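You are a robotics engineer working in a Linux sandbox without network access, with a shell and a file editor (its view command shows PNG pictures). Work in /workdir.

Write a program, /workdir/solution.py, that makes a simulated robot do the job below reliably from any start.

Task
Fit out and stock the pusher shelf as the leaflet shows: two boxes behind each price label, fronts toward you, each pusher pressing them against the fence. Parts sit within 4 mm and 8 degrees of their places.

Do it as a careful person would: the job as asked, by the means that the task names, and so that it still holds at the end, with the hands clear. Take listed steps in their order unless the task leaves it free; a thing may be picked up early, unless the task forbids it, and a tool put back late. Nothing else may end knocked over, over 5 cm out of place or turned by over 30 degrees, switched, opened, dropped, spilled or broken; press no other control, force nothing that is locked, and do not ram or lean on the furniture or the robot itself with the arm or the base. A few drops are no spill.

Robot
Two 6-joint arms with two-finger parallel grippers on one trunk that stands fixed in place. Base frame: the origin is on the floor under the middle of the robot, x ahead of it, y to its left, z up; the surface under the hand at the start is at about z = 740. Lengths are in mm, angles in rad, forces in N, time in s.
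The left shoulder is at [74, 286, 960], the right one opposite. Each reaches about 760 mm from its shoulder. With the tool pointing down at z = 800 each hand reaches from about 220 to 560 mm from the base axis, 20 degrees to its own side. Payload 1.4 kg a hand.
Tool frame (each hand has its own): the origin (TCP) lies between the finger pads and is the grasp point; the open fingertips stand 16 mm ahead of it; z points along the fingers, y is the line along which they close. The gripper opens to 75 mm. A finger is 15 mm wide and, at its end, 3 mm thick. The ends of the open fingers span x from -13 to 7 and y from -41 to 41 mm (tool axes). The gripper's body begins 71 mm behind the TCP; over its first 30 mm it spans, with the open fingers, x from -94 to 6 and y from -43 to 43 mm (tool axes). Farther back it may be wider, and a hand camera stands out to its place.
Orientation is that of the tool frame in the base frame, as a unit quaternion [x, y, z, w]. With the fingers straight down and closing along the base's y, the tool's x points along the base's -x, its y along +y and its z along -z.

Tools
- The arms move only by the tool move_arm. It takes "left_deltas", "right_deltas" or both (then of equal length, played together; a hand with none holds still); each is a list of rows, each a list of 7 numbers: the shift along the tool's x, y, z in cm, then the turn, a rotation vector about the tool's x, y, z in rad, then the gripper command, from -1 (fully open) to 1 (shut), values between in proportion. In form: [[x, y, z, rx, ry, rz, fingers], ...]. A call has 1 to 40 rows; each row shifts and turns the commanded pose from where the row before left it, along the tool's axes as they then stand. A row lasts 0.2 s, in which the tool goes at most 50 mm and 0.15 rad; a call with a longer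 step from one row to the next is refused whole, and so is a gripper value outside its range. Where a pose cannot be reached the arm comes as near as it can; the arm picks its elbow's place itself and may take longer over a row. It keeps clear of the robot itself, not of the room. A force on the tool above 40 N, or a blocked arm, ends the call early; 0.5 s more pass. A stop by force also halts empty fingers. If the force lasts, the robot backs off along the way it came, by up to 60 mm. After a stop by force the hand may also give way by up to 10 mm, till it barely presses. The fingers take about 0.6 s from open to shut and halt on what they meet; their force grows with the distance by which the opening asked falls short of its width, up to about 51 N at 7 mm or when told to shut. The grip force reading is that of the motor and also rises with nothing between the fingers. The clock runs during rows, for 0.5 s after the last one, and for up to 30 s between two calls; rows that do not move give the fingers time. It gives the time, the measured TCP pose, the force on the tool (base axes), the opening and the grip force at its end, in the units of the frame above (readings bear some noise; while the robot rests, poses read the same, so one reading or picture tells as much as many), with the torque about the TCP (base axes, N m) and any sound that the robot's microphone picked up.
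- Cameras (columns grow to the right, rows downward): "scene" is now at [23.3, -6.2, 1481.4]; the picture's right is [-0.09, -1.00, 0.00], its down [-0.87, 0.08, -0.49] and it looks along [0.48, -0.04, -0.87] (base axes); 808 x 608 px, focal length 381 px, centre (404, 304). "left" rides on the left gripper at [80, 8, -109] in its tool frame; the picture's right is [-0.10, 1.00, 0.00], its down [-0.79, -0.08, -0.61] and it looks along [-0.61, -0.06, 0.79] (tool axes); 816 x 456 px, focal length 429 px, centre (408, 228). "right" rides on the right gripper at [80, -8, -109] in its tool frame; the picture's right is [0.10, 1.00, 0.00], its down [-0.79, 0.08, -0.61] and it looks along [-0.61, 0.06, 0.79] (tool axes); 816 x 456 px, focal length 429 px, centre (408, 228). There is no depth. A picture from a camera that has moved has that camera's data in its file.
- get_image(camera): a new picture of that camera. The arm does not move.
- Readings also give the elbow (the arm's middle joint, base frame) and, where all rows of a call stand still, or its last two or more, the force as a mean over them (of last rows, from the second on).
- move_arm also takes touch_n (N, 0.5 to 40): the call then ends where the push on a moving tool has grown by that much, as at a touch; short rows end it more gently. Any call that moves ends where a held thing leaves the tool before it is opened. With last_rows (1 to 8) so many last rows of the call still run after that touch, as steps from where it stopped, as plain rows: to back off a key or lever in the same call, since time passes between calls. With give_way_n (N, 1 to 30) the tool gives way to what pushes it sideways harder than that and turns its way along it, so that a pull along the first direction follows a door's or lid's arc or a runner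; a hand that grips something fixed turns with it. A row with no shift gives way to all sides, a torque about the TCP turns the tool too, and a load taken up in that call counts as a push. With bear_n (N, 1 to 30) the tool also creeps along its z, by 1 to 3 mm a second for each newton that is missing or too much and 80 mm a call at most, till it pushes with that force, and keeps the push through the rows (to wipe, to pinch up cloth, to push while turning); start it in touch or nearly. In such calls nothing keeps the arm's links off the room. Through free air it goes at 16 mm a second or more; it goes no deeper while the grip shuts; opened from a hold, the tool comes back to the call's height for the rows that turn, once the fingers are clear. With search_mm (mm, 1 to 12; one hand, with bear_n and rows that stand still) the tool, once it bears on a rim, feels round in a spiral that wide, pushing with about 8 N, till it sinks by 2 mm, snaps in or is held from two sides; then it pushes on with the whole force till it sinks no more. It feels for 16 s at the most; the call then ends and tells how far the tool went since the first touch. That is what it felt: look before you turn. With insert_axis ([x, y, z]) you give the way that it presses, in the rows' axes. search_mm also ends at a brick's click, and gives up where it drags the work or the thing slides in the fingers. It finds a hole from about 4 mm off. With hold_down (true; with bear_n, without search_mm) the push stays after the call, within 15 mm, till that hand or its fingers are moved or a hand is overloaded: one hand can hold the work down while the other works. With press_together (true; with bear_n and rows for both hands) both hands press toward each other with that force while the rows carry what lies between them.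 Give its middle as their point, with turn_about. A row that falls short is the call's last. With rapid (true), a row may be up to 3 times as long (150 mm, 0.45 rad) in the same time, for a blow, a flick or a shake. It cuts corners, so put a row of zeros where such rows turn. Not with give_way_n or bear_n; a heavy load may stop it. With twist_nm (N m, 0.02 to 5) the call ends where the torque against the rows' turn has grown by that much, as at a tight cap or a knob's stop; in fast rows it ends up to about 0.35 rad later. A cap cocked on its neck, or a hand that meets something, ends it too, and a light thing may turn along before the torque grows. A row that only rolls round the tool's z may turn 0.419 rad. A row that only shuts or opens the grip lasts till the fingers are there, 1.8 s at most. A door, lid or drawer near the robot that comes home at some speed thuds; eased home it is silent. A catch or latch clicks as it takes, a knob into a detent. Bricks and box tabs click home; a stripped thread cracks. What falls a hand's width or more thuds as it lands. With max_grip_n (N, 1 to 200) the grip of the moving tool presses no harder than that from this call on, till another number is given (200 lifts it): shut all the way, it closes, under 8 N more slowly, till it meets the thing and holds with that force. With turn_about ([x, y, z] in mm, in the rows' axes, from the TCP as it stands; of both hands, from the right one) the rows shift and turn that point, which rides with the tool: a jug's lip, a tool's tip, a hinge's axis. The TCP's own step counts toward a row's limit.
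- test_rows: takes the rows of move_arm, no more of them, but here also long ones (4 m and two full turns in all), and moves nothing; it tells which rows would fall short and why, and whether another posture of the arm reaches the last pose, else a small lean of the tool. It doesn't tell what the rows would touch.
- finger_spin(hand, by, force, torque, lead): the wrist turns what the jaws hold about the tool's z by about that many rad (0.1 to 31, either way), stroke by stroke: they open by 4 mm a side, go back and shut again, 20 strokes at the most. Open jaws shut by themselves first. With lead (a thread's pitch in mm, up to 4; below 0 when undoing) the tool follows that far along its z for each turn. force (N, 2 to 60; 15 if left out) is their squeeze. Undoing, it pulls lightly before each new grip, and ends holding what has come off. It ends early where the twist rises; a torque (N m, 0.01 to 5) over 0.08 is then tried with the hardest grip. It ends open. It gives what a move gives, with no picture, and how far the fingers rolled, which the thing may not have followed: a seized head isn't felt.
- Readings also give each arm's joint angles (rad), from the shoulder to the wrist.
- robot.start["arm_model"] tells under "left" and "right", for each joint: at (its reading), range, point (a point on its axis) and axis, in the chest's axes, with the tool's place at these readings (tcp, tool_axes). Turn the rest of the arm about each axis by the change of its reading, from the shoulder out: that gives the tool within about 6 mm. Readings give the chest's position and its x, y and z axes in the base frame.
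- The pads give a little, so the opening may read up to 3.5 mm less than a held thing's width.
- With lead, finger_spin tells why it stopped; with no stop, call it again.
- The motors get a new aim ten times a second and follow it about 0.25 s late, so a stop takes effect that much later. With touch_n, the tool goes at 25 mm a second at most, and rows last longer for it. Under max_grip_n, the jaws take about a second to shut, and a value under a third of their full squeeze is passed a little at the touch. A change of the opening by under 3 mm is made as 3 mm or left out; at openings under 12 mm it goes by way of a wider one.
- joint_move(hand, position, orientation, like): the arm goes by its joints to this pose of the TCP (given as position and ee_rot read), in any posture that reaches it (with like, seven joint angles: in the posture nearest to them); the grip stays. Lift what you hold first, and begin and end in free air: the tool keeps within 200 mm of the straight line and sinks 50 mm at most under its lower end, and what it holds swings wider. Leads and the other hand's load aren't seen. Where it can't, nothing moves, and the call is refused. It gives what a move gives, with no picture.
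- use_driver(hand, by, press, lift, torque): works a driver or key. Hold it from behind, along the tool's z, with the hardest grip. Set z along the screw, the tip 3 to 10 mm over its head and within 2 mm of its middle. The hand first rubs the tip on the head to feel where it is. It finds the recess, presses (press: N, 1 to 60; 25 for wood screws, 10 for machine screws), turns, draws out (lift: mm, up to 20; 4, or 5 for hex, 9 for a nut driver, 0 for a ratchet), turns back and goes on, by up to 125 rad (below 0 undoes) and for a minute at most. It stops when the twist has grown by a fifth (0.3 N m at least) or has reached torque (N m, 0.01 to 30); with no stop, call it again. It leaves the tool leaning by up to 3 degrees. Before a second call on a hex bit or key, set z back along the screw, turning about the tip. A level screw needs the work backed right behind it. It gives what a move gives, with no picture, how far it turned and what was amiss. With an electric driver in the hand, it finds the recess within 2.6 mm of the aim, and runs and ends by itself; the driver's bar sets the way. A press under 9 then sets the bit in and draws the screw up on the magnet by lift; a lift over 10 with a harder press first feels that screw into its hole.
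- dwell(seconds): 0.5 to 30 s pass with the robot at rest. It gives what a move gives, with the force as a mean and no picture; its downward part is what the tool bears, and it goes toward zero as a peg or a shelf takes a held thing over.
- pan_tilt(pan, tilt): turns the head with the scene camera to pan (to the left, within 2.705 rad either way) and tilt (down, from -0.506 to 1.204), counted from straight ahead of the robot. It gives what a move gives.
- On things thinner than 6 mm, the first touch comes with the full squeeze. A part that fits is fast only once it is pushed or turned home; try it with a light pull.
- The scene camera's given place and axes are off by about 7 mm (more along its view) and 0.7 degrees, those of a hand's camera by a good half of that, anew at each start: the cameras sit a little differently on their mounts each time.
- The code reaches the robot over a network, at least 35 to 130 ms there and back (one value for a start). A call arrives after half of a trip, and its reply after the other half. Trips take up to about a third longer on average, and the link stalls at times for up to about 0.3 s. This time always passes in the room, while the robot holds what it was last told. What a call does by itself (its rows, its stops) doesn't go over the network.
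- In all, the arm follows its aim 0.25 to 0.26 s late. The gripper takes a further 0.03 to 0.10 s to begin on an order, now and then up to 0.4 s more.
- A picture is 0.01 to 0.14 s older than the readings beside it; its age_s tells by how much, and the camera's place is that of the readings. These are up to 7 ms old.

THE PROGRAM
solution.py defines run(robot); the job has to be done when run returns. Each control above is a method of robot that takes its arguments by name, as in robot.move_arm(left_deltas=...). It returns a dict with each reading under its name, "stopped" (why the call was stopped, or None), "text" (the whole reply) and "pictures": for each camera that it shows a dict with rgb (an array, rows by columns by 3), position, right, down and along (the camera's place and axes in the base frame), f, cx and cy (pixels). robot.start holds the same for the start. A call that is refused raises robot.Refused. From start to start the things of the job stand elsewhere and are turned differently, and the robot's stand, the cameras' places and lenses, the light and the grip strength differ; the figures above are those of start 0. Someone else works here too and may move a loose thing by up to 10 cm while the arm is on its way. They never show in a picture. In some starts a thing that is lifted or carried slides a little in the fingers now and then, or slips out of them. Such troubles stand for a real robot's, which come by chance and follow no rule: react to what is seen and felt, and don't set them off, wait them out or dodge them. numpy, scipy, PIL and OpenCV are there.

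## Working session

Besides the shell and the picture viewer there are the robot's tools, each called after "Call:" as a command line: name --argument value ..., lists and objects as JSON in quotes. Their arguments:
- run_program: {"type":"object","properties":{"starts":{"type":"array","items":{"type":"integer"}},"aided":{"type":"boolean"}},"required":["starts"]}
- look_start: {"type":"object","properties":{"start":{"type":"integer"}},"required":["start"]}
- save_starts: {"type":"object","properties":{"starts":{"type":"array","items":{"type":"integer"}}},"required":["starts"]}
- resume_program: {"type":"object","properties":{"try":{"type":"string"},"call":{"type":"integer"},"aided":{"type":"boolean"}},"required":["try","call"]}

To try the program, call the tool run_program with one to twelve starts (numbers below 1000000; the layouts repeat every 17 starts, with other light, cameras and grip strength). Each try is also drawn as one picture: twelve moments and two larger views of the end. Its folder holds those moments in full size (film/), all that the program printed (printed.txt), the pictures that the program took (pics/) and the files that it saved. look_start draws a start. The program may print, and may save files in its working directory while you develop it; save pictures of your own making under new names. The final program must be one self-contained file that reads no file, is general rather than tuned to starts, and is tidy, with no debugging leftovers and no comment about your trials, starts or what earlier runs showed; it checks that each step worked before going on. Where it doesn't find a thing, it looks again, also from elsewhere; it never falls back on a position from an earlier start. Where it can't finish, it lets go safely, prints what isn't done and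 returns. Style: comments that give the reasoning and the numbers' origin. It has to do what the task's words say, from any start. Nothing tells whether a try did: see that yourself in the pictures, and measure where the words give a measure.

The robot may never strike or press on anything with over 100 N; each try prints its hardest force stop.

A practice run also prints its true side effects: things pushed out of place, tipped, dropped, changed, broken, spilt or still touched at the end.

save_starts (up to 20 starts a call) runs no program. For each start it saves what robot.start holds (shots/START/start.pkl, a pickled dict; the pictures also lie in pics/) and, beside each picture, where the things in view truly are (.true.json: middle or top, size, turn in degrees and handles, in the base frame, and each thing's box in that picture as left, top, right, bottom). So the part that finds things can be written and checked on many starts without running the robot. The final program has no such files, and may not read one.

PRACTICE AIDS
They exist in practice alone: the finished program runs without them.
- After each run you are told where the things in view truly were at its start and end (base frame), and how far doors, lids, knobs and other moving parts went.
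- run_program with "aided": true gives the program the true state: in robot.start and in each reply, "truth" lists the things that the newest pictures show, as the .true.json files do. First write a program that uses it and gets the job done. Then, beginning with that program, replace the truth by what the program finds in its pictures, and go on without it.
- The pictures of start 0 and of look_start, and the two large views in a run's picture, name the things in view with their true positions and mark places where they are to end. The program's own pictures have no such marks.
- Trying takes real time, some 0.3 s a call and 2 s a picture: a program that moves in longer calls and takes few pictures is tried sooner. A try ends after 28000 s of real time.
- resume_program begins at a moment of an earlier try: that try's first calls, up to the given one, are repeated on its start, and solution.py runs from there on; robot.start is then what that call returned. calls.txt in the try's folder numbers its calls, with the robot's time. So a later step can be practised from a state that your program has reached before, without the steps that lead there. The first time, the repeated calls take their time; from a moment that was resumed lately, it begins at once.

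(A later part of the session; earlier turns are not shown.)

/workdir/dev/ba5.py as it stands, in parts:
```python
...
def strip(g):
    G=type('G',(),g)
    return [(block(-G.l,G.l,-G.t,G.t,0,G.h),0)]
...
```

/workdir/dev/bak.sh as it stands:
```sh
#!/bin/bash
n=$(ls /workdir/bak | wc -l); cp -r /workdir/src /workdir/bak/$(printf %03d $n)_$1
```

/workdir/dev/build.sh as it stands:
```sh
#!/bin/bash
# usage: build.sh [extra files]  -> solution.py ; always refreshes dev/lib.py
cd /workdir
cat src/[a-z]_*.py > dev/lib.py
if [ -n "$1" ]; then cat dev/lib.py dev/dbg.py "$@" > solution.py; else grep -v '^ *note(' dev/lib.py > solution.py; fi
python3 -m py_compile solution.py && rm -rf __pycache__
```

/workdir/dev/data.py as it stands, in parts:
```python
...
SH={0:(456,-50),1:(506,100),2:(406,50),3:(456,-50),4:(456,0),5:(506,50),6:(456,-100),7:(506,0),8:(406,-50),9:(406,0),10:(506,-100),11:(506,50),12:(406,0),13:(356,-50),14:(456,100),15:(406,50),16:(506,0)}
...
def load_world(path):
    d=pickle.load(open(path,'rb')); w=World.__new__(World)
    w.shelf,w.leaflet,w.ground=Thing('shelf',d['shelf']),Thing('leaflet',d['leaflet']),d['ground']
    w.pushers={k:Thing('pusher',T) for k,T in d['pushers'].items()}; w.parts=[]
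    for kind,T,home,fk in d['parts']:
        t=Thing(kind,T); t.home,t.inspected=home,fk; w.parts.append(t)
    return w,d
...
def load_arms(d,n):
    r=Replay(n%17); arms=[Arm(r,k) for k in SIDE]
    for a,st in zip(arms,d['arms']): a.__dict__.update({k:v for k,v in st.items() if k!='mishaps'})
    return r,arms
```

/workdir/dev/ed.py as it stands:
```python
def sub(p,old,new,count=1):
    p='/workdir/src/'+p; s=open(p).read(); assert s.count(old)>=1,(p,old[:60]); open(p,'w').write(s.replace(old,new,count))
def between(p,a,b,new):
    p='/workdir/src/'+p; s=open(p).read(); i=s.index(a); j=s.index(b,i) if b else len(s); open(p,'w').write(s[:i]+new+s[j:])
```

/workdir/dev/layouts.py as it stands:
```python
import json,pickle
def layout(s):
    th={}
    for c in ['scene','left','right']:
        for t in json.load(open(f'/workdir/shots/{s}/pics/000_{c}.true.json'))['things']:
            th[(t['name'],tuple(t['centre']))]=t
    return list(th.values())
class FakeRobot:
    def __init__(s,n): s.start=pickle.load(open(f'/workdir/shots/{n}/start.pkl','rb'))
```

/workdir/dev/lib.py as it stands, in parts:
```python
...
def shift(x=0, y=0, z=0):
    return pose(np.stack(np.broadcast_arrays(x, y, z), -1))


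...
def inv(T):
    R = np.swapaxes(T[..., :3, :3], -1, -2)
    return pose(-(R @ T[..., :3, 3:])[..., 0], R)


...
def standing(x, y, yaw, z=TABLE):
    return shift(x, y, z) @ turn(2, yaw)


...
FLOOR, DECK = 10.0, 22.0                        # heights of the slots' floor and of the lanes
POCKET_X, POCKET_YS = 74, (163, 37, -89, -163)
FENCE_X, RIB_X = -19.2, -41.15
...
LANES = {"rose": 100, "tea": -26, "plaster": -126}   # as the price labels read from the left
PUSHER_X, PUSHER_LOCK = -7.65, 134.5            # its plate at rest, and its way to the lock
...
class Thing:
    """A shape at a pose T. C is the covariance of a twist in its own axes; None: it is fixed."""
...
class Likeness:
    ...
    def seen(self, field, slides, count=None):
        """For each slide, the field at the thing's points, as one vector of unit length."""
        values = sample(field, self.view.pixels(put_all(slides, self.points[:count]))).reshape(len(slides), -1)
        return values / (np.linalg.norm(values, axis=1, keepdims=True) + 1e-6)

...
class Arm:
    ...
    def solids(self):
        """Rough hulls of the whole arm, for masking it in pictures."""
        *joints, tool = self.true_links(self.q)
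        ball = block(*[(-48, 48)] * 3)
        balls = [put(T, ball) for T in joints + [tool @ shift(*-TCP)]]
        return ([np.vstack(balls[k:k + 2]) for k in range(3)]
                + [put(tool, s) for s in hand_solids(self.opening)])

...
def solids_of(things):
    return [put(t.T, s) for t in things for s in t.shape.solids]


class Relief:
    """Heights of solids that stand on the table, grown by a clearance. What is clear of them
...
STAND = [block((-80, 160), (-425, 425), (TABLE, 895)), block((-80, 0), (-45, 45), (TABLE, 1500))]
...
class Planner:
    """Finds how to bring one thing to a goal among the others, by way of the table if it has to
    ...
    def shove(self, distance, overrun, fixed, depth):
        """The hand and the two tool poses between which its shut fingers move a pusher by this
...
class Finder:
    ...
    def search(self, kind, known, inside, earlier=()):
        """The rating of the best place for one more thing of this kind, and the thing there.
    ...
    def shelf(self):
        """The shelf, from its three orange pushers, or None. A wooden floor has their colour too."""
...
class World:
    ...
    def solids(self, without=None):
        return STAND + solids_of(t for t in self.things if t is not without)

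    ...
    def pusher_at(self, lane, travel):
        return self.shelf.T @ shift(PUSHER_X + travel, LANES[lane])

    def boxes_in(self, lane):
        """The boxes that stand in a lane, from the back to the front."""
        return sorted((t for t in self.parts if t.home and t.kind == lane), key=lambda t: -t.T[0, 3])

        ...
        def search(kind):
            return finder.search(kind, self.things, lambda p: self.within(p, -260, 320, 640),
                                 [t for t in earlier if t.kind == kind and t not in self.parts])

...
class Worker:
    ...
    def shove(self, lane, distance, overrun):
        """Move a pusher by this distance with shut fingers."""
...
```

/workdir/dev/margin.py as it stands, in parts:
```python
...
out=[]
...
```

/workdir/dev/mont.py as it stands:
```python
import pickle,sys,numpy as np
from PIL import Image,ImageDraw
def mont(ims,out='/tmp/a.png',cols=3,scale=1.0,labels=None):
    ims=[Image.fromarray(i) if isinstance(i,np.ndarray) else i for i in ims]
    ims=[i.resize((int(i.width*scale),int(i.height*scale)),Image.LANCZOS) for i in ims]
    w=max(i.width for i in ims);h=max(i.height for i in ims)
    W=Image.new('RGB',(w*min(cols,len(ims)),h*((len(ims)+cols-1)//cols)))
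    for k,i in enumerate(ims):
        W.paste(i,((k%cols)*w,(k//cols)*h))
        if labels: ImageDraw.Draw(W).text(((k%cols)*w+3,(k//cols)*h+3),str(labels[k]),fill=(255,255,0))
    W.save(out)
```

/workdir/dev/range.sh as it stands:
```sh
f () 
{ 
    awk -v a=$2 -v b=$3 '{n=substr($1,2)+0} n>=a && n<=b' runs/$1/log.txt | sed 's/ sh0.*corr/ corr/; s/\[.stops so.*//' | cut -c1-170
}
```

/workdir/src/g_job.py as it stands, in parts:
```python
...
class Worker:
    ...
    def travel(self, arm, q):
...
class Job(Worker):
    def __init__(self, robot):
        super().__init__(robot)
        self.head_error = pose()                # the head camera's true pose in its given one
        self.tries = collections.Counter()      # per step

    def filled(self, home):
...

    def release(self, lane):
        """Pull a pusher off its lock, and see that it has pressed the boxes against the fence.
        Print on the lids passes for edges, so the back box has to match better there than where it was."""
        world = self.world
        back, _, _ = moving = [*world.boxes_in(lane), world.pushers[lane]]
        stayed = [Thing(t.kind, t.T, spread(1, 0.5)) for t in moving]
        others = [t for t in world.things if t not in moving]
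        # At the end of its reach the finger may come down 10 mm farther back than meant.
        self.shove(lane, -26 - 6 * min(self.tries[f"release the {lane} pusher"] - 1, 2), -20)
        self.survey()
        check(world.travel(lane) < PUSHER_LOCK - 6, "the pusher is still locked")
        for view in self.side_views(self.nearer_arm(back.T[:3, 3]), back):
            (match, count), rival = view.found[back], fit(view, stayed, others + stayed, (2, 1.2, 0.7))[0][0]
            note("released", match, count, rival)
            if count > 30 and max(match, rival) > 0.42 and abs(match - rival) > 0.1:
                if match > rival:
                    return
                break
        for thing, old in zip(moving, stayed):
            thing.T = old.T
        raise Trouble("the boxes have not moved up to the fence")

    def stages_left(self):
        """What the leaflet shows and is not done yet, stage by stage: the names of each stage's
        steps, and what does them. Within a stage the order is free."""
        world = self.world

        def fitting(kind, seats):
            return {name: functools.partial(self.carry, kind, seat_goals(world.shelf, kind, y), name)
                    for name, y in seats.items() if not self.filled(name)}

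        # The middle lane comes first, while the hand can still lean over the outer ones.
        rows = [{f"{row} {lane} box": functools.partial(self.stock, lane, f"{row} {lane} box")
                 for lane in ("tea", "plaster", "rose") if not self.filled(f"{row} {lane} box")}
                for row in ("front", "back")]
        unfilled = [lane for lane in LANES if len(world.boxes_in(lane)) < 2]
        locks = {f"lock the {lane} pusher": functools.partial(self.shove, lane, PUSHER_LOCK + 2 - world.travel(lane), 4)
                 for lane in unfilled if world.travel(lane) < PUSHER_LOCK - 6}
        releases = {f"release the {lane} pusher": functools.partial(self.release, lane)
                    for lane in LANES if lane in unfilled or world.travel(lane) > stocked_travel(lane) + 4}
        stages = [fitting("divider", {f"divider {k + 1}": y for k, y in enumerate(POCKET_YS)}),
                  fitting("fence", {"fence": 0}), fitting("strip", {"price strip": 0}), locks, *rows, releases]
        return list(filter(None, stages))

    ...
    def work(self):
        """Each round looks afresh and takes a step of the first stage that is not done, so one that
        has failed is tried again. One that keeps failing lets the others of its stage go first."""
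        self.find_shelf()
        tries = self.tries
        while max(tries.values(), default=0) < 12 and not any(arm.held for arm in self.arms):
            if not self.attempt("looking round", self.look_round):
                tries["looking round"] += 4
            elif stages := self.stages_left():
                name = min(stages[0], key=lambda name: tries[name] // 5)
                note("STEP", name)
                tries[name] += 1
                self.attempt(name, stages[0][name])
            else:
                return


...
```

Call:
resume_program --try "046_start181" --call 824 --aided true

```text
start 181: the program ran to its end; ended at 1300 s after 38 calls; force stops 0; side effects: none; picture: runs/048_start181/film.png
truly, at the start (base frame, mm): shelf divider middle [460.0, -208.0, 773.0], turned -92.0 degrees; shelf divider middle [495.0, -247.0, 773.0], turned -93.0 degrees; shelf divider middle [451.0, -305.0, 773.0], turned -102.0 degrees; shelf divider middle [505.0, -381.0, 773.0], turned -99.0 degrees; front fence middle [407.0, 22.0, 763.0], turned -85.0 degrees; rose soap box middle [364.0, 312.0, 781.0], turned -105.0 degrees; rose soap box middle [548.0, 319.0, 781.0], turned -96.0 degrees; tea soap box middle [455.0, 322.0, 781.0], turned -75.0 degrees; tea soap box middle [668.0, 318.0, 781.0], turned -13.0 degrees; plaster box middle [365.0, 475.0, 785.0], turned -60.0 degrees; plaster box middle [534.0, 455.0, 785.0], turned -63.0 degrees; price strip middle [332.0, 39.0, 755.0], turned -91.0 degrees; right pusher middle [506.0, -76.0, 788.0], slid to -0.0 (shut 0.0, open 135.0); middle pusher middle [506.0, 24.0, 788.0], slid to -0.0 (shut 0.0, open 135.0); left pusher middle [506.0, 150.0, 788.0], slid to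 -0.0 (shut 0.0, open 135.0)
truly, at the end (base frame, mm): shelf divider middle [580.0, 87.0, 783.0], turned 90.0 degrees; shelf divider middle [580.0, -113.0, 783.0], turned -90.0 degrees; shelf divider middle [580.0, 213.0, 783.0], turned 90.0 degrees; shelf divider middle [580.0, -39.0, 783.0], turned -90.0 degrees; front fence middle [486.0, 50.0, 773.0], turned -90.0 degrees; rose soap box middle [552.0, 153.0, 803.0], turned -90.0 degrees; rose soap box middle [509.0, 152.0, 803.0], turned -90.0 degrees; tea soap box middle [513.0, 24.0, 803.0], turned -90.0 degrees; tea soap box middle [574.0, 27.0, 803.0], turned -90.0 degrees; plaster box middle [512.0, -79.0, 807.0], turned -91.0 degrees; plaster box middle [577.0, -78.0, 807.0], turned -91.0 degrees; price strip middle [465.0, 50.0, 765.0], turned -90.0 degrees; middle pusher middle [640.0, 24.0, 788.0], slid to 134.6 (shut 0.0, open 135.0); right pusher middle [640.0, -76.0, 788.0], slid to 134.5 (shut 0.0, open 135.0); leaflet middle [877.0, 164.0, 873.0], turned -84.0 degrees
truly, parts that move: right pusher slides from 0 (shut) to 135 (open) mm: -0 at the start, -0 to 134.5 on the way, 134.5 at the end; middle pusher slides from 0 (shut) to 135 (open) mm: -0 at the start, -0 to 134.6 on the way, 134.6 at the end; left pusher slides from 0 (shut) to 135 (open) mm: -0 at the start, -0 to 134.6 on the way, 76.5 at the end
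0 [26.8 -1.6 75.1] [640.0, 640.0]
1 [20.1  0.6 71.7] [640.0, 640.0]
2 [19.6  0.7 71.7] [640.0, 640.0]
3 [14.6  0.8 78.2] [640.0, 640.0]
4 [12.6  0.8 78.2] [640.0, 640.0]
5 [-1.8  0.7 71.7] [582.0]
6 [-11.2   1.   65.2] []
7 [-8.  -1.6 75.9] []
8 [-15.7  -1.2  72.5] []
```

```bash
cd /workdir; . dev/range.sh; for r in 173 168 169; do echo == $r; grep -n "STEP\|leg " runs/046_start$r/log.txt | awk '{print}' | grep -A3 -B1 "xxxx" ; python3 - <<E
import re
L=open('runs/046_start$r/log.txt').read().split('\n')
steps=[(i,l.split('STEP ')[1]) for i,l in enumerate(L) if 'STEP' in l]
print([(L[i].split()[0][1:],s[:12]) for i,s in steps])
E
done
```

```text
== 173
[('103', 'divider 1'), ('161', 'divider 1'), ('200', 'divider 2'), ('243', 'divider 3'), ('283', 'divider 4'), ('324', 'fence'), ('364', 'price strip'), ('397', 'price strip'), ('436', 'lock the ros'), ('453', 'lock the tea'), ('468', 'lock the pla'), ('485', 'lock the pla'), ('501', 'lock the pla'), ('514', 'front tea bo'), ('561', 'front plaste'), ('593', 'front plaste'), ('647', 'front rose b'), ('692', 'back tea box'), ('729', 'back tea box'), ('777', 'back plaster'), ('812', 'back plaster'), ('868', 'back rose bo'), ('914', 'release the '), ('934', 'release the '), ('954', 'release the ')]
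== 168
[('96', 'divider 1'), ('126', 'divider 1'), ('169', 'divider 2'), ('212', 'divider 3'), ('278', 'divider 4'), ('321', 'fence'), ('376', 'price strip'), ('410', 'price strip'), ('446', 'lock the ros'), ('462', 'lock the tea'), ('479', 'lock the pla'), ('495', 'front tea bo'), ('540', 'front plaste'), ('573', 'front plaste'), ('619', 'front rose b'), ('666', 'back tea box'), ('683', 'back tea box'), ('757', 'back tea box'), ('804', 'back plaster'), ('838', 'back plaster'), ('883', 'back rose bo'), ('933', 'release the '), ('952', 'release the '), ('969', 'release the ')]
== 169
[('96', 'divider 1'), ('130', 'divider 1'), ('171', 'divider 2'), ('225', 'divider 3'), ('270', 'divider 4'), ('310', 'fence'), ('361', 'fence'), ('404', 'price strip'), ('443', 'lock the ros'), ('458', 'lock the tea'), ('474', 'lock the pla'), ('489', 'front tea bo'), ('537', 'front plaste'), ('571', 'front plaste'), ('622', 'front rose b'), ('668', 'back tea box'), ('694', 'back tea box'), ('728', 'back tea box'), ('774', 'back plaster'), ('809', 'back plaster'), ('859', 'back rose bo'), ('912', 'release the '), ('933', 'release the '), ('951', 'release the ')]
```

```bash
cd /workdir; . dev/range.sh; f 046_start173 103 161 | grep -v "rss\|RESTING\|bias" | cut -c1-140; echo; f 046_start173 468 513 | grep -v "rss\|RESTING\|bias\|survey" | cut -c1-140; echo;  f 046_start168 683 757 | grep -v "rss\|RESTING\|bias\|survey\|slide" | cut -c1-140
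```

```text
[103 192]   look r di0.55/223 di0.64/61 corr [-0.41  0.18 -0.17 -0.02 -0.06 -0.02] true-est [-0.6 -1.3  0. ] dyaw 0.3 tilt 0 (est 0) w=75.0
[103 192] STEP divider 1
[103 192] leg right divider [ 384.4 -478.2  740.     0.    -0.  -169.6] [  0.   0.  49. 180.  50.  -0.] 0 goal [ 528.7  118.9  750.    -0.  
[107 199]   look r corr [ 1.26 -2.23  0.67  0.1  -0.18 -0.13] true-est [-0.6 -1.3  0. ] dyaw 0.3 tilt 0 (est 0) w=29.1
[111 203]   look r corr [ 0.89 -0.5   0.27  0.03  0.07  0.08] true-est [ 0.3 -0.2  0. ] dyaw 0.2 tilt 0 (est 0) w=29.1
[118 211]    at grip [-0.55  0.73  0.19 -0.05 -0.14 -0.26] 0.42
[127 228]    slide [ 6.07  6.72 -4.68] 16.38 0.55
[127 228]   look r corr [-1.06 -0.67  0.03  0.15 -0.3   0.18] true-est [1.5 0.7 0.7] dyaw -0.1 tilt 10 (est 11) w=2.1
[130 232]    slide [-8.68 19.84 -7.16] 22.26 0.56
[130 232]   look r corr [ 0.71 -0.3  -0.82  0.02  0.01  0.05] true-est [22.7  0.1 -0.2] dyaw -0.6 tilt 5 (est 8) w=2.1
[134 238]    slide [  1.59  -3.33 -10.53] 28.08 0.6
[134 238]   look r corr [-0.63 -0.71  0.38  0.13 -0.12  0.14] true-est [ -0.7   1.7 -10.6] dyaw -0.4 tilt 3 (est 10) w=2.1
[141 255]    slide [ 3.85  2.53 -3.13] 16.86 0.61
[141 255]   look r corr [-0.5   0.78 -0.37 -0.14 -0.16 -0.13] true-est [-0.6 -1.3 -4.6] dyaw 0.0 tilt 7 (est 7) w=2.1
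[144 259]    slide [ 3.14  2.46 -6.63] 6.52 0.66
[144 259]   look r corr [ 0.09  0.35 -0.14 -0.07  0.01  0.01] true-est [ 0.9 -1.1 -5.5] dyaw -0.0 tilt 0 (est 3) w=2.1
[147 263]    slide [ 3.21  2.36 -6.63] 0.12 0.66
[147 263]   look r corr [ 0.18 -0.47 -0.25  0.04  0.02  0.03] true-est [ 2.  -0.2 -5.4] dyaw -0.6 tilt 3 (est 0) w=2.1
[157 277] survey: pushers [np.float64(-0.0), np.float64(0.0), np.float64(-0.0)] missing []
[161 289]   look r di0.44/171 di0.53/218 corr [ 0.03  0.44 -0.61 -0.07  0.01  0.05] true-est [-1. -2.  0.] dyaw 0.2 tilt 0 (est 0) w=12.9
[161 289] STEP divider 1
[161 289] leg right divider [ 416.1 -391.7  740.     0.     0.     4.6] [  0.   0.  49. 180.  50. 180.] 0 goal [528.7 118.9 750.    0.   -0.

[468 763] STEP lock the plaster pusher
[472 775]   look r corr [-0.37 -0.72  1.02  0.08 -0.05 -0.03]  w=0.0
[475 783] shove right [-23.09  -0.36  -5.51]
[476 784] shove right [-6.55 -0.27 -5.44]
[477 785] shove right [-1.97 -0.41 -5.23]
[485 797] STEP lock the plaster pusher
[489 808]   look r corr [-0.14 -0.03  0.37  0.02 -0.02  0.03]  w=0.0
[492 816] shove right [-24.33   0.11  -6.15]
[493 818] shove right [-4.03  0.48 -5.32]
[494 818] shove right [-1.36 -0.07 -5.36]
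[501 829] STEP lock the plaster pusher
[505 840]   look r corr [-0.14 -0.08  0.44  0.04  0.    0.07]  w=0.0
[507 847] shove right [-23.02   1.37  -5.34]
[508 848] shove right [-5.35  1.12 -5.69]
[509 849] shove right [-0.85  0.87 -4.93]

[683 998]   look l corr [-0.09 -0.03 -0.03  0.02 -0.01 -0.02] true-est [1.  0.2 0. ] dyaw -0.1 tilt 0 (est 0) w=74.8
[683 998] STEP back tea box
[683 998] leg left tea [546.3 378.4 740.    0.    0.  -67.6] [  0.   0.  66. 180.  10. 180.] 0 goal [486.7  18.4 763.5   4.   -0.  -90.7]
[687 1004]   look l corr [-0.48 -0.28  0.25 -0.05 -0.04  0.06] true-est [2.5 0.1 0. ] dyaw -0.4 tilt 0 (est 0) w=55.8
[690 1006]   look l corr [-0.14  0.29 -0.14 -0.08 -0.02  0.04] true-est [ 1.7 -0.4  0. ] dyaw -0.4 tilt 0 (est 0) w=55.8
[695 1012]    at grip [-0.25  1.07 -0.52  0.04 -0.11 -0.18] 0.44
[704 1025]   look l corr [ 0.07 -0.7   0.22  0.11 -0.03 -0.04] true-est [-6.6  0.2 -5.4] dyaw 0.1 tilt 7 (est 5) w=41.5
[707 1028]   look l corr [ 0.03 -0.32  0.13  0.09 -0.01  0.06] true-est [-6.  -0.5 -5.5] dyaw 1.2 tilt 13 (est 9) w=41.5
[712 1033]   look l corr [ 0.44  0.27 -0.14 -0.03  0.04 -0.01] true-est [-5.9  1.2 -5.6] dyaw 0.5 tilt 4 (est 9) w=41.5
[712 1033] peck -8 0 [-5.68  5.39 50.87 -4.77  5.35 65.44]
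[719 1040]   look l corr [ 0.47  0.38 -0.16 -0.02  0.04 -0.04] true-est [-6.8  1.6 -5.7] dyaw 0.3 tilt 5 (est 7) w=41.5
[719 1040] peck -13 0 [-9.43  3.69 51.38 -8.88  3.89 62.72]
[726 1047]   look l corr [ 0.27  0.12  0.09 -0.    0.02 -0.  ] true-est [-14.4   0.3 -13.6] dyaw 1.2 tilt 3 (est 18) w=41.5
[726 1047] peck -18 0 [-30.64   2.1   43.08 -25.19   2.3   78.47]
[737 1063]   look l corr [-0.35  0.3  -0.03 -0.05 -0.05 -0.03] true-est [-11.1  -0.8 -13.1] dyaw -0.4 tilt 18 (est 1) w=41.5
[741 1067]   look l corr [-0.43  0.15  0.14 -0.01 -0.02  0.01] true-est [-5.7 -0.8 -8.3] dyaw -0.3 tilt 17 (est 6) w=41.5
[744 1070]   look l corr [-0.25 -0.35  0.18  0.    0.01  0.02] true-est [-6.7 -0.2 -8.5] dyaw -0.1 tilt 12 (est 1) w=41.5
[757 1090]   look l corr [ 0.05  0.49 -0.29 -0.11  0.09  0.06] true-est [ 0.6 -0.8  0. ] dyaw 0.7 tilt 0 (est 0) w=50.7
[757 1090] STEP back tea box
[757 1090] leg left tea [546.5 388.5 740.    0.   -0.  -67.4] [  0.   0.  66. 180.  30. 180.] 0 goal [481.1  18.4 762.    0.   -0.  -90.7]
```

```bash
cd /workdir; python3 - <<'E'
import glob,re,collections
for run in sorted(glob.glob('runs/0[3-4]*')):
    try: L=open(run+'/log.txt').read().split('\n')
    except: continue
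    cur=None; out=collections.defaultdict(list)
    for l in L:
        if 'STEP' in l:
            cur=l.split('STEP ')[1]
            if cur.startswith('lock'): out[cur].append(None)
        elif 'shove' in l and cur and cur.startswith('lock'):
            out[cur][-1]=re.search(r'\[([^\[\]]*)\]$',l.strip()).group(1).split()
    for k,v in out.items():
        if len(v)>1: print(run,int(run.split('start')[1])%17,k,v)
E
ls -d runs/0[3-4]*/log.txt | wc -l; for r in runs/04[4-5]*; do echo -n "$(ls $r/pics/*_scene.png | wc -l) "; done
```

```text
runs/042_start130 11 lock the rose pusher [['-1.07', '0.84', '-4.27'], ['-0.48', '1.41', '-4.53']]
runs/046_start171 1 lock the tea pusher [['-4.27', '-1.33', '-6.75'], ['0.7', '-0.33', '-4.14']]
runs/046_start172 2 lock the tea pusher [['-1.3', '1.22', '-4.76'], ['-1.16', '3.3', '-4.99'], ['3.46', '1.42', '-3.05']]
runs/046_start173 3 lock the plaster pusher [['-1.97', '-0.41', '-5.23'], ['-1.36', '-0.07', '-5.36'], ['-0.85', '0.87', '-4.93']]
runs/046_start181 11 lock the rose pusher [['-1.36', '1.43', '-5.21'], ['3.73', '1.03', '-3.01']]
74
27 29 26 10 28 32 29 27 30 28 31 28 29 30 32 30 30 29 29 26 29 29 34 29 
```

```bash
cd /workdir; cat dev/margin.py; python3 - <<'E'
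import glob,re,collections,numpy as np
res=collections.defaultdict(list)
for run in sorted(glob.glob('runs/0[3-4]*')):
    try: L=open(run+'/log.txt').read().split('\n')
    except: continue
    cur=None; out=collections.defaultdict(list)
    for l in L:
        if 'STEP' in l:
            cur=l.split('STEP ')[1]
            if cur.startswith('lock'): out[cur].append([])
        elif 'shove' in l and cur and cur.startswith('lock'):
            out[cur][-1].append(float(re.search(r'\[([^\[\]]*)\]$',l.strip()).group(1).split()[0]))
    for k,v in out.items():
        if v[-1]: res[len(v[-1])].append(v[-1][-1])
for k,v in sorted(res.items()): print(k,len(v),np.percentile(v,[0,10,50,90,100]).round(1))
E
```

```text
"""Transplant each logged run's arm errors into a far layout; cheapest way to give the back box."""
exec(open('/workdir/dev/data.py').read())
def desc(g): return f"s{g.T[0,3]:.0f}t{g.tilt}"
out=[]
LAY,lane=int(sys.argv[1]),sys.argv[2]
for run in sorted(glob.glob('/workdir/runs/0[2-9]*')):
    if int(run.split('/')[-1][:3])<23: continue
    ss=sorted(glob.glob(run+'/s[0-9]*.pkl'))
    if len(ss)<8: continue
    n=int(run.split('start')[1]); w,d=load_world(ss[-1]); r,arms=load_arms(d,n)
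    X,Y=SH[n%17]
    S=shift(SH[LAY][0]-X,SH[LAY][1]-Y)@w.shelf.T
    w.leaflet.T=S@inv(w.shelf.T)@w.leaflet.T; w.shelf.T=S
    w.parts=[Thing('divider',S@standing(POCKET_X,y,0,FLOOR)) for y in POCKET_YS]+[Thing('fence',S@standing(FENCE_X,0,np.pi/2,FLOOR))]
    for k,y in LANES.items():
        w.pushers[k].T=w.pusher_at(k,PUSHER_LOCK)
        b=Thing(k,S@standing(FENCE_FACE+4.5+SHAPES[k].high[1],y,-np.pi/2,DECK)); b.home='x'; w.parts.append(b)
    if lane!='tea': b=Thing('tea',S@standing(72,LANES['tea'],-np.pi/2,DECK)); b.home='x'; w.parts.append(b)
    for a in arms: a.load=0
    t=Thing(lane,standing(300,300,0)); p=Planner(arms,t,w.solids(),w.ground)
    g=p.ways(grips_for(lane),lane_goals(w.shelf,lane,w.boxes_in(lane)))
    out.append((round(g[0][0],1) if g else 99,len(g),run.split('/')[-1],g and g[0][1].name[0]+desc(g[0][2])))
out.sort(); print(LAY,lane,len(out),np.percentile([o[0] for o in out],[10,50,75,90]),*out[-7:])
2 38 [-1.8 -1.  -0.4  1.   1.5]
3 49 [-1.8 -0.5  1.   3.   3.7]
4 3 [-3.4 -2.2  2.4  2.8  2.8]
```

```bash
cd /workdir; cat > dev/lockmargin.py <<'E'
exec(open('/workdir/dev/data.py').read())
LAY=int(sys.argv[1]); bad=collections.Counter(); n0=0
for run in sorted(glob.glob('/workdir/runs/0[2-9]*'))[::2]:
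    if int(run.split('/')[-1][:3])<27: continue
    ss=sorted(glob.glob(run+'/s[0-9]*.pkl'))
    if len(ss)<8: continue
    n=int(run.split('start')[1]); w,d=load_world(ss[-1]); r,arms=load_arms(d,n)
    X,Y=SH[n%17]
    S=shift(SH[LAY][0]-X,SH[LAY][1]-Y)@w.shelf.T
    w.leaflet.T=S@inv(w.shelf.T)@w.leaflet.T; w.shelf.T=S
    w.parts=[Thing('divider',S@standing(POCKET_X,y,0,FLOOR)) for y in POCKET_YS]+[Thing('fence',S@standing(FENCE_X,0,np.pi/2,FLOOR)),Thing('strip',S@standing(RIB_X,0,-np.pi/2,FLOOR))]
    for k in LANES: w.pushers[k].T=w.pusher_at(k,0)
    for a in arms: a.load=0
    n0+=1
    for k in LANES:
        pusher=w.pushers[k]; fixed=Relief(STAND+solids_of(t for t in w.things if t is not pusher)); pl=Planner(arms,pusher,w.solids(without=pusher),w.ground)
        for extra in (6,14):
            if not pl.shove(PUSHER_LOCK+extra,4,fixed,20): bad[k,extra,bool(pl.shove(PUSHER_LOCK+extra,4,fixed,12))]+=1
print(LAY,n0,dict(bad))
E
nproc; for l in 1 10 11 16; do OMP_NUM_THREADS=1 timeout 550 python3 dev/lockmargin.py $l & done; wait
```

```text
2
```

```bash
cd /workdir; . dev/range.sh; f 046_start169 668 730 | grep -v "rss\|RESTING\|bias\|survey\|slide" | cut -c1-140; echo; f 046_start169 330 361 | grep -v "rss\|RESTING\|bias\|survey\|slide" | cut -c1-140; for r in 166 167 172; do grep -B1 -A0 "xxxx" /dev/null; python3 - <<E
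L=open('runs/046_start$r/log.txt').read().split('\n')
import re
for l in L:
    m=re.search(r'true-est \[([^\]]*)\]',l)
    if m and 'look' in l and max(abs(float(x)) for x in m.group(1).split())>20: print($r,re.sub(r'look (.) .*corr',r'\1',l)[:130])
E
done
```

```text
[668 959] STEP back tea box
[668 959] leg left tea [720.7 286.2 740.   -0.   -0.   85.9] [  0.    0.   85.2 180.   10.   -0. ] 35 relay [ 416.2  229.8  740.     0.     
[673 968]   look l corr [-0.57 -0.42  0.2  -0.01 -0.09  0.06] true-est [-2.   0.3  0. ] dyaw 0.3 tilt 0 (est 0) w=74.8
[677 972]   look l corr [ 0.11  0.34 -0.9  -0.02  0.06  0.17] true-est [-0.1  0.8  0. ] dyaw 0.4 tilt 0 (est 0) w=74.8
[684 979]    at grip [-0.53  4.31 -2.76 -0.33  0.16 -0.11] 0.19
[694 994]   look l corr [-0.5  -0.62 -0.38  0.16 -0.03  0.  ] true-est [-0.9  0.7  0. ] dyaw 0.5 tilt 0 (est 0) w=74.8
[694 994] STEP back tea box
[694 994] leg left tea [722.1 286.  740.   -0.   -0.   85.3] [  0.    0.   85.2 180.    0.   -0. ] 35 relay [ 394.2  189.8  740.     0.     
[698 999]   look l corr [-0.4  -0.02  0.14  0.   -0.08  0.03] true-est [-1.8  0.6  0. ] dyaw 0.5 tilt 0 (est 0) w=74.8
[702 1002]   look l corr [ 0.03  0.03 -0.26 -0.    0.03  0.07] true-est [-0.9  0.9  0. ] dyaw 0.6 tilt 0 (est 0) w=74.8
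[709 1009]    at grip [ 0.03 -3.52  2.24  0.27 -0.1   0.29] 0.14
[719 1029]   look l corr [-1.21 -2.23  0.41 -0.15  0.02 -0.31] true-est [0.5 3.6 7.2] dyaw 0.1 tilt 2 (est 2) w=45.6
[728 1043] STEP back tea box
[728 1043] leg right tea [ 396.4  189.5  740.    -0.     0.  -112.4] [  0.   0.  66. 180.  50.  -0.] 0 goal [578.5 -25.  762.   -0.    0.  -

[332 496]   look l corr [-0.7  -0.16  0.47  0.03 -0.15  0.1 ] true-est [1.1 1.1 0.3] dyaw 0.3 tilt 0 (est 0) w=3.4
[336 501] peck -5 0.0 [-11.83   1.44   5.69 -10.85   0.52  31.58]
[337 502] slid [-4.74  3.02  3.62 -3.7   2.04 30.21]
[338 504] slid [ 2.2   3.01  3.72  3.2   2.26 29.87]
[339 506] down [ 4.04  2.22  8.29  4.23  2.62 19.51]
[340 509] pushed [ 5.8   2.43 12.58  5.82  2.2   9.4 ]
[341 513] pushed [ 6.18  2.57 12.62  6.21  2.41  8.  ]
[348 521]   look l corr [ 0.31  0.33 -0.34 -0.02  0.07 -0.12] true-est [ 0.6  2.  -2.1] dyaw 0.3 tilt 1 (est 1) w=3.2
[361 542]   look l corr [-0.6  -0.21  0.06  0.   -0.16 -0.02] true-est [0.2 0.8 0. ] dyaw 0.3 tilt 0 (est 0) w=13.3
[361 542] STEP fence
[361 542] leg left fence [425.1  21.3 740.    0.    0.  -91.5] [-50.   0.  44. 180.  20. 180.] 0 goal [487.4   2.9 750.   -0.    0.  -91.2]
166 [531 770]   l [-0.19 -0.29  0.03  0.07 -0.01  0.04] true-est [-54.7  -5.9   0. ] dyaw 0.2 tilt 0 (est 0) w=55.9
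167 [596 892]   l [-0.03 -0.16 -0.14  0.01 -0.05 -0.04] true-est [-51.6 -45.3   0. ] dyaw 2.9 tilt 0 (est 0) w=67.8
172 [420 642]   l [ 0.25  0.07 -0.53  0.1   0.09  0.08] true-est [-64.7 -17.7   0. ] dyaw 1.3 tilt 0 (est 0) w=68.0
```

```bash
cd /workdir; cat > /tmp/e.py <<'E'
exec(open('dev/ed.py').read())
sub('g_job.py','''        self.tries = collections.Counter()      # per step
''','''        self.retries = 0                        # of the step at hand
''')
sub('g_job.py','''    def release(self, lane):
''','''    def lock(self, lane):
        """Push a pusher back onto its lock. The readings don't show how far the arm gives to the
        spring, so it is sent too far, and farther if that was not enough."""
        self.shove(lane, PUSHER_LOCK - self.world.travel(lane) + 6 + 4 * min(self.retries, 2), 4)

    def release(self, lane):
''')
sub('g_job.py','''        # At the end of its reach the finger may come down 10 mm farther back than meant.
        self.shove(lane, -26 - 6 * min(self.tries[f"release the {lane} pusher"] - 1, 2), -20)
''','''        # A stretched arm gives by 10 mm and more before the lock does. The pusher then runs 58 mm.
        self.shove(lane, -32 - 6 * min(self.retries, 2), -14)
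''')
sub('g_job.py','''functools.partial(self.shove, lane, PUSHER_LOCK + 2 - world.travel(lane), 4)''','''functools.partial(self.lock, lane)''')
sub('g_job.py','''        tries = self.tries
''','''        tries = collections.Counter()
''')
sub('g_job.py','''                tries[name] += 1
''','''                self.retries = tries[name]
                tries[name] += 1
''')
E
python3 /tmp/e.py; dev/build.sh; python3 dev/lint.py; grep -n "overrun" src/*.py
```

```text
never read set()
2289 lines
src/e_planning.py:366:    def shove(self, distance, overrun, fixed, depth):
src/e_planning.py:369:        has to be sent beyond the mark, and springs on by up to `overrun` when the pusher gives.
src/e_planning.py:385:                                         for poses in (starts, shift(overrun) @ ends)))
src/g_job.py:473:    def shove(self, lane, distance, overrun):
src/g_job.py:479:        plan = planner.shove(distance, overrun, fixed, 20) or planner.shove(distance, overrun, fixed, 12)
```

```bash
cd /workdir; sed -i 's/-32 - 6 \* min(self.retries, 2), -14)/-32 - 6 * min(self.retries, 2), -20)/' src/g_job.py; dev/build.sh; cat > /tmp/t.py <<'E'
exec(open('/workdir/dev/data.py').read())
runs=[r for r in sorted(glob.glob('/workdir/runs/04[36]*')) if int(r.split('start')[1])%17 in (1,5,7,10,11,16,13)][int(sys.argv[1])::2]
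for run in runs:
    L=open(run+'/log.txt').read().split('\n'); seen=set()
    for l in L:
        if 'STEP release' in l and l.split()[-2] not in seen:
            lane=l.split()[-2]; seen.add(lane); c=int(l.split()[0][1:])
            s=[p for p in sorted(glob.glob(run+'/s[0-9]*.pkl')) if int(p[-8:-4])<=c][-1]
            w,d=load_world(s); r,arms=load_arms(d,int(run.split('start')[1])); pusher=w.pushers[lane]
            fixed = Relief(STAND + solids_of(t for t in w.things if t is not pusher and t not in w.boxes_in(lane)))
            pl=Planner(arms,pusher,w.solids(without=pusher),w.ground); o=[]
            for dist in (-26,-32,-44):
                p=pl.shove(dist,-20,fixed,20); dep=20
                if not p: p=pl.shove(dist,-20,fixed,12); dep=12
                o.append(p and f"{p[0].name[0]}{dep} {(inv(pusher.T)@p[1])[:3,2].round(1)}")
            print(run[-8:],lane,o,flush=True)
E
for k in 0 1; do OMP_NUM_THREADS=1 timeout 550 python3 /tmp/t.py $k > /tmp/o$k.txt & done; wait; cat /tmp/o0.txt /tmp/o1.txt | tr -d "'" 
```

```text
start126 rose [l20 [ 0.5 -0.3 -0.9], l20 [ 0.3 -0.5 -0.8], l20 [ 0.3 -0.5 -0.8]]
start126 tea [r20 [ 0.4  0.5 -0.8], r20 [ 0.4  0.5 -0.8], r20 [ 0.4  0.5 -0.8]]
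start126 plaster [r20 [ 0.2  0.9 -0.5], r20 [ 0.2  0.9 -0.4], r20 [ 0.4  0.7 -0.6]]
start130 rose [l20 [ 0.2 -0.5 -0.8], l20 [ 0.2 -0.5 -0.8], l20 [ 0.2 -0.5 -0.8]]
start130 tea [l20 [ 0.5 -0.3 -0.9], l20 [ 0.5 -0.3 -0.9], l20 [ 0.5 -0.3 -0.9]]
start130 plaster [r20 [ 0.2  0.9 -0.5], r20 [ 0.3  0.9 -0.4], r20 [ 0.3  0.9 -0.4]]
start137 rose [l20 [ 0.2 -0.5 -0.8], l20 [ 0.2 -0.5 -0.8], l20 [ 0.3 -0.5 -0.8]]
start137 tea [l20 [ 0.3 -0.5 -0.8], l20 [ 0.3 -0.5 -0.8], l20 [ 0.3 -0.5 -0.8]]
start137 plaster [r20 [ 0.2  0.9 -0.4], r20 [ 0.2  0.9 -0.4], r20 [ 0.3  0.9 -0.4]]
start166 rose [l20 [ 0.  -0.3 -1. ], l20 [ 0.  -0.5 -0.9], l20 [ 0.  -0.5 -0.9]]
start166 tea [r20 [ 0.   0.5 -0.9], r20 [ 0.   0.5 -0.9], r20 [ 0.   0.5 -0.9]]
start166 plaster [r20 [ 0.   0.3 -1. ], r20 [ 0.   0.3 -1. ], r20 [ 0.   0.3 -1. ]]
start171 rose [l20 [ 0.2 -0.5 -0.8], l20 [ 0.2 -0.5 -0.8], l20 [ 0.2 -0.5 -0.8]]
start171 tea [l20 [ 0.3 -0.5 -0.8], l20 [ 0.3 -0.5 -0.8], l20 [ 0.3 -0.5 -0.8]]
start171 plaster [r20 [ 0.2  0.9 -0.4], r20 [ 0.2  0.9 -0.4], r20 [ 0.2  0.9 -0.4]]
start181 rose [l20 [ 0.5 -0.3 -0.9], l20 [ 0.2 -0.5 -0.8], l20 [ 0.2 -0.5 -0.8]]
start181 tea [l20 [ 0.3 -0.5 -0.8], l20 [ 0.3 -0.5 -0.8], l20 [ 0.3 -0.5 -0.8]]
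start181 plaster [r20 [ 0.2  0.9 -0.4], r20 [ 0.2  0.9 -0.4], r20 [ 0.2  0.9 -0.4]]
start129 rose [r20 [ 0.4  0.5 -0.8], r20 [ 0.4  0.5 -0.8], r20 [ 0.4  0.5 -0.8]]
start129 tea [r20 [ 0.3  0.5 -0.8], r20 [ 0.3  0.5 -0.8], r20 [ 0.3  0.5 -0.8]]
start129 plaster [r20 [ 0.5 -0.  -0.9], r20 [ 0.4 -0.  -0.9], r20 [ 0.3  0.3 -0.9]]
start135 rose [l20 [ 0.3 -0.5 -0.8], l20 [ 0.3 -0.5 -0.8], l20 [ 0.3 -0.5 -0.8]]
start135 tea [r20 [ 0.4  0.5 -0.8], r20 [ 0.4  0.5 -0.8], r20 [ 0.4  0.5 -0.8]]
start135 plaster [r20 [ 0.4  0.7 -0.6], r20 [ 0.2  0.9 -0.5], r20 [ 0.2  0.9 -0.5]]
start141 rose [l20 [ 0.4 -0.5 -0.8], l20 [ 0.6 -0.  -0.8], l20 [ 0.6 -0.  -0.8]]
start141 tea [l20 [ 0.4 -0.5 -0.8], l20 [ 0.4 -0.5 -0.8], l20 [ 0.4 -0.5 -0.8]]
start141 plaster [r20 [ 0.2  0.9 -0.5], r20 [ 0.2  0.9 -0.5], r20 [ 0.2  0.9 -0.5]]
start169 rose [l20 [ 0.3 -0.5 -0.8], l20 [ 0.3 -0.5 -0.8], l20 [ 0.3 -0.5 -0.8]]
start169 tea [r20 [ 0.3  0.5 -0.8], r20 [ 0.3  0.5 -0.8], r20 [ 0.3  0.5 -0.8]]
start169 plaster [r20 [ 0.4  0.7 -0.6], r20 [ 0.2  0.9 -0.5], r20 [ 0.2  0.9 -0.5]]
start175 rose [l20 [ 0.3 -0.3 -0.9], l20 [ 0.3 -0.5 -0.8], l20 [ 0.3 -0.5 -0.8]]
start175 tea [l20 [ 0.4 -0.5 -0.8], l20 [ 0.4 -0.5 -0.8], l20 [ 0.4 -0.5 -0.8]]
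start175 plaster [r20 [ 0.2  0.9 -0.5], r20 [ 0.4  0.7 -0.6], r20 [ 0.2  0.9 -0.5]]
```

```bash
cd /workdir; dev/build.sh; python3 dev/lint.py; dev/bak.sh r049; cp solution.py bak/solution_r049.py
```

```text
never read set()
2289 lines
```

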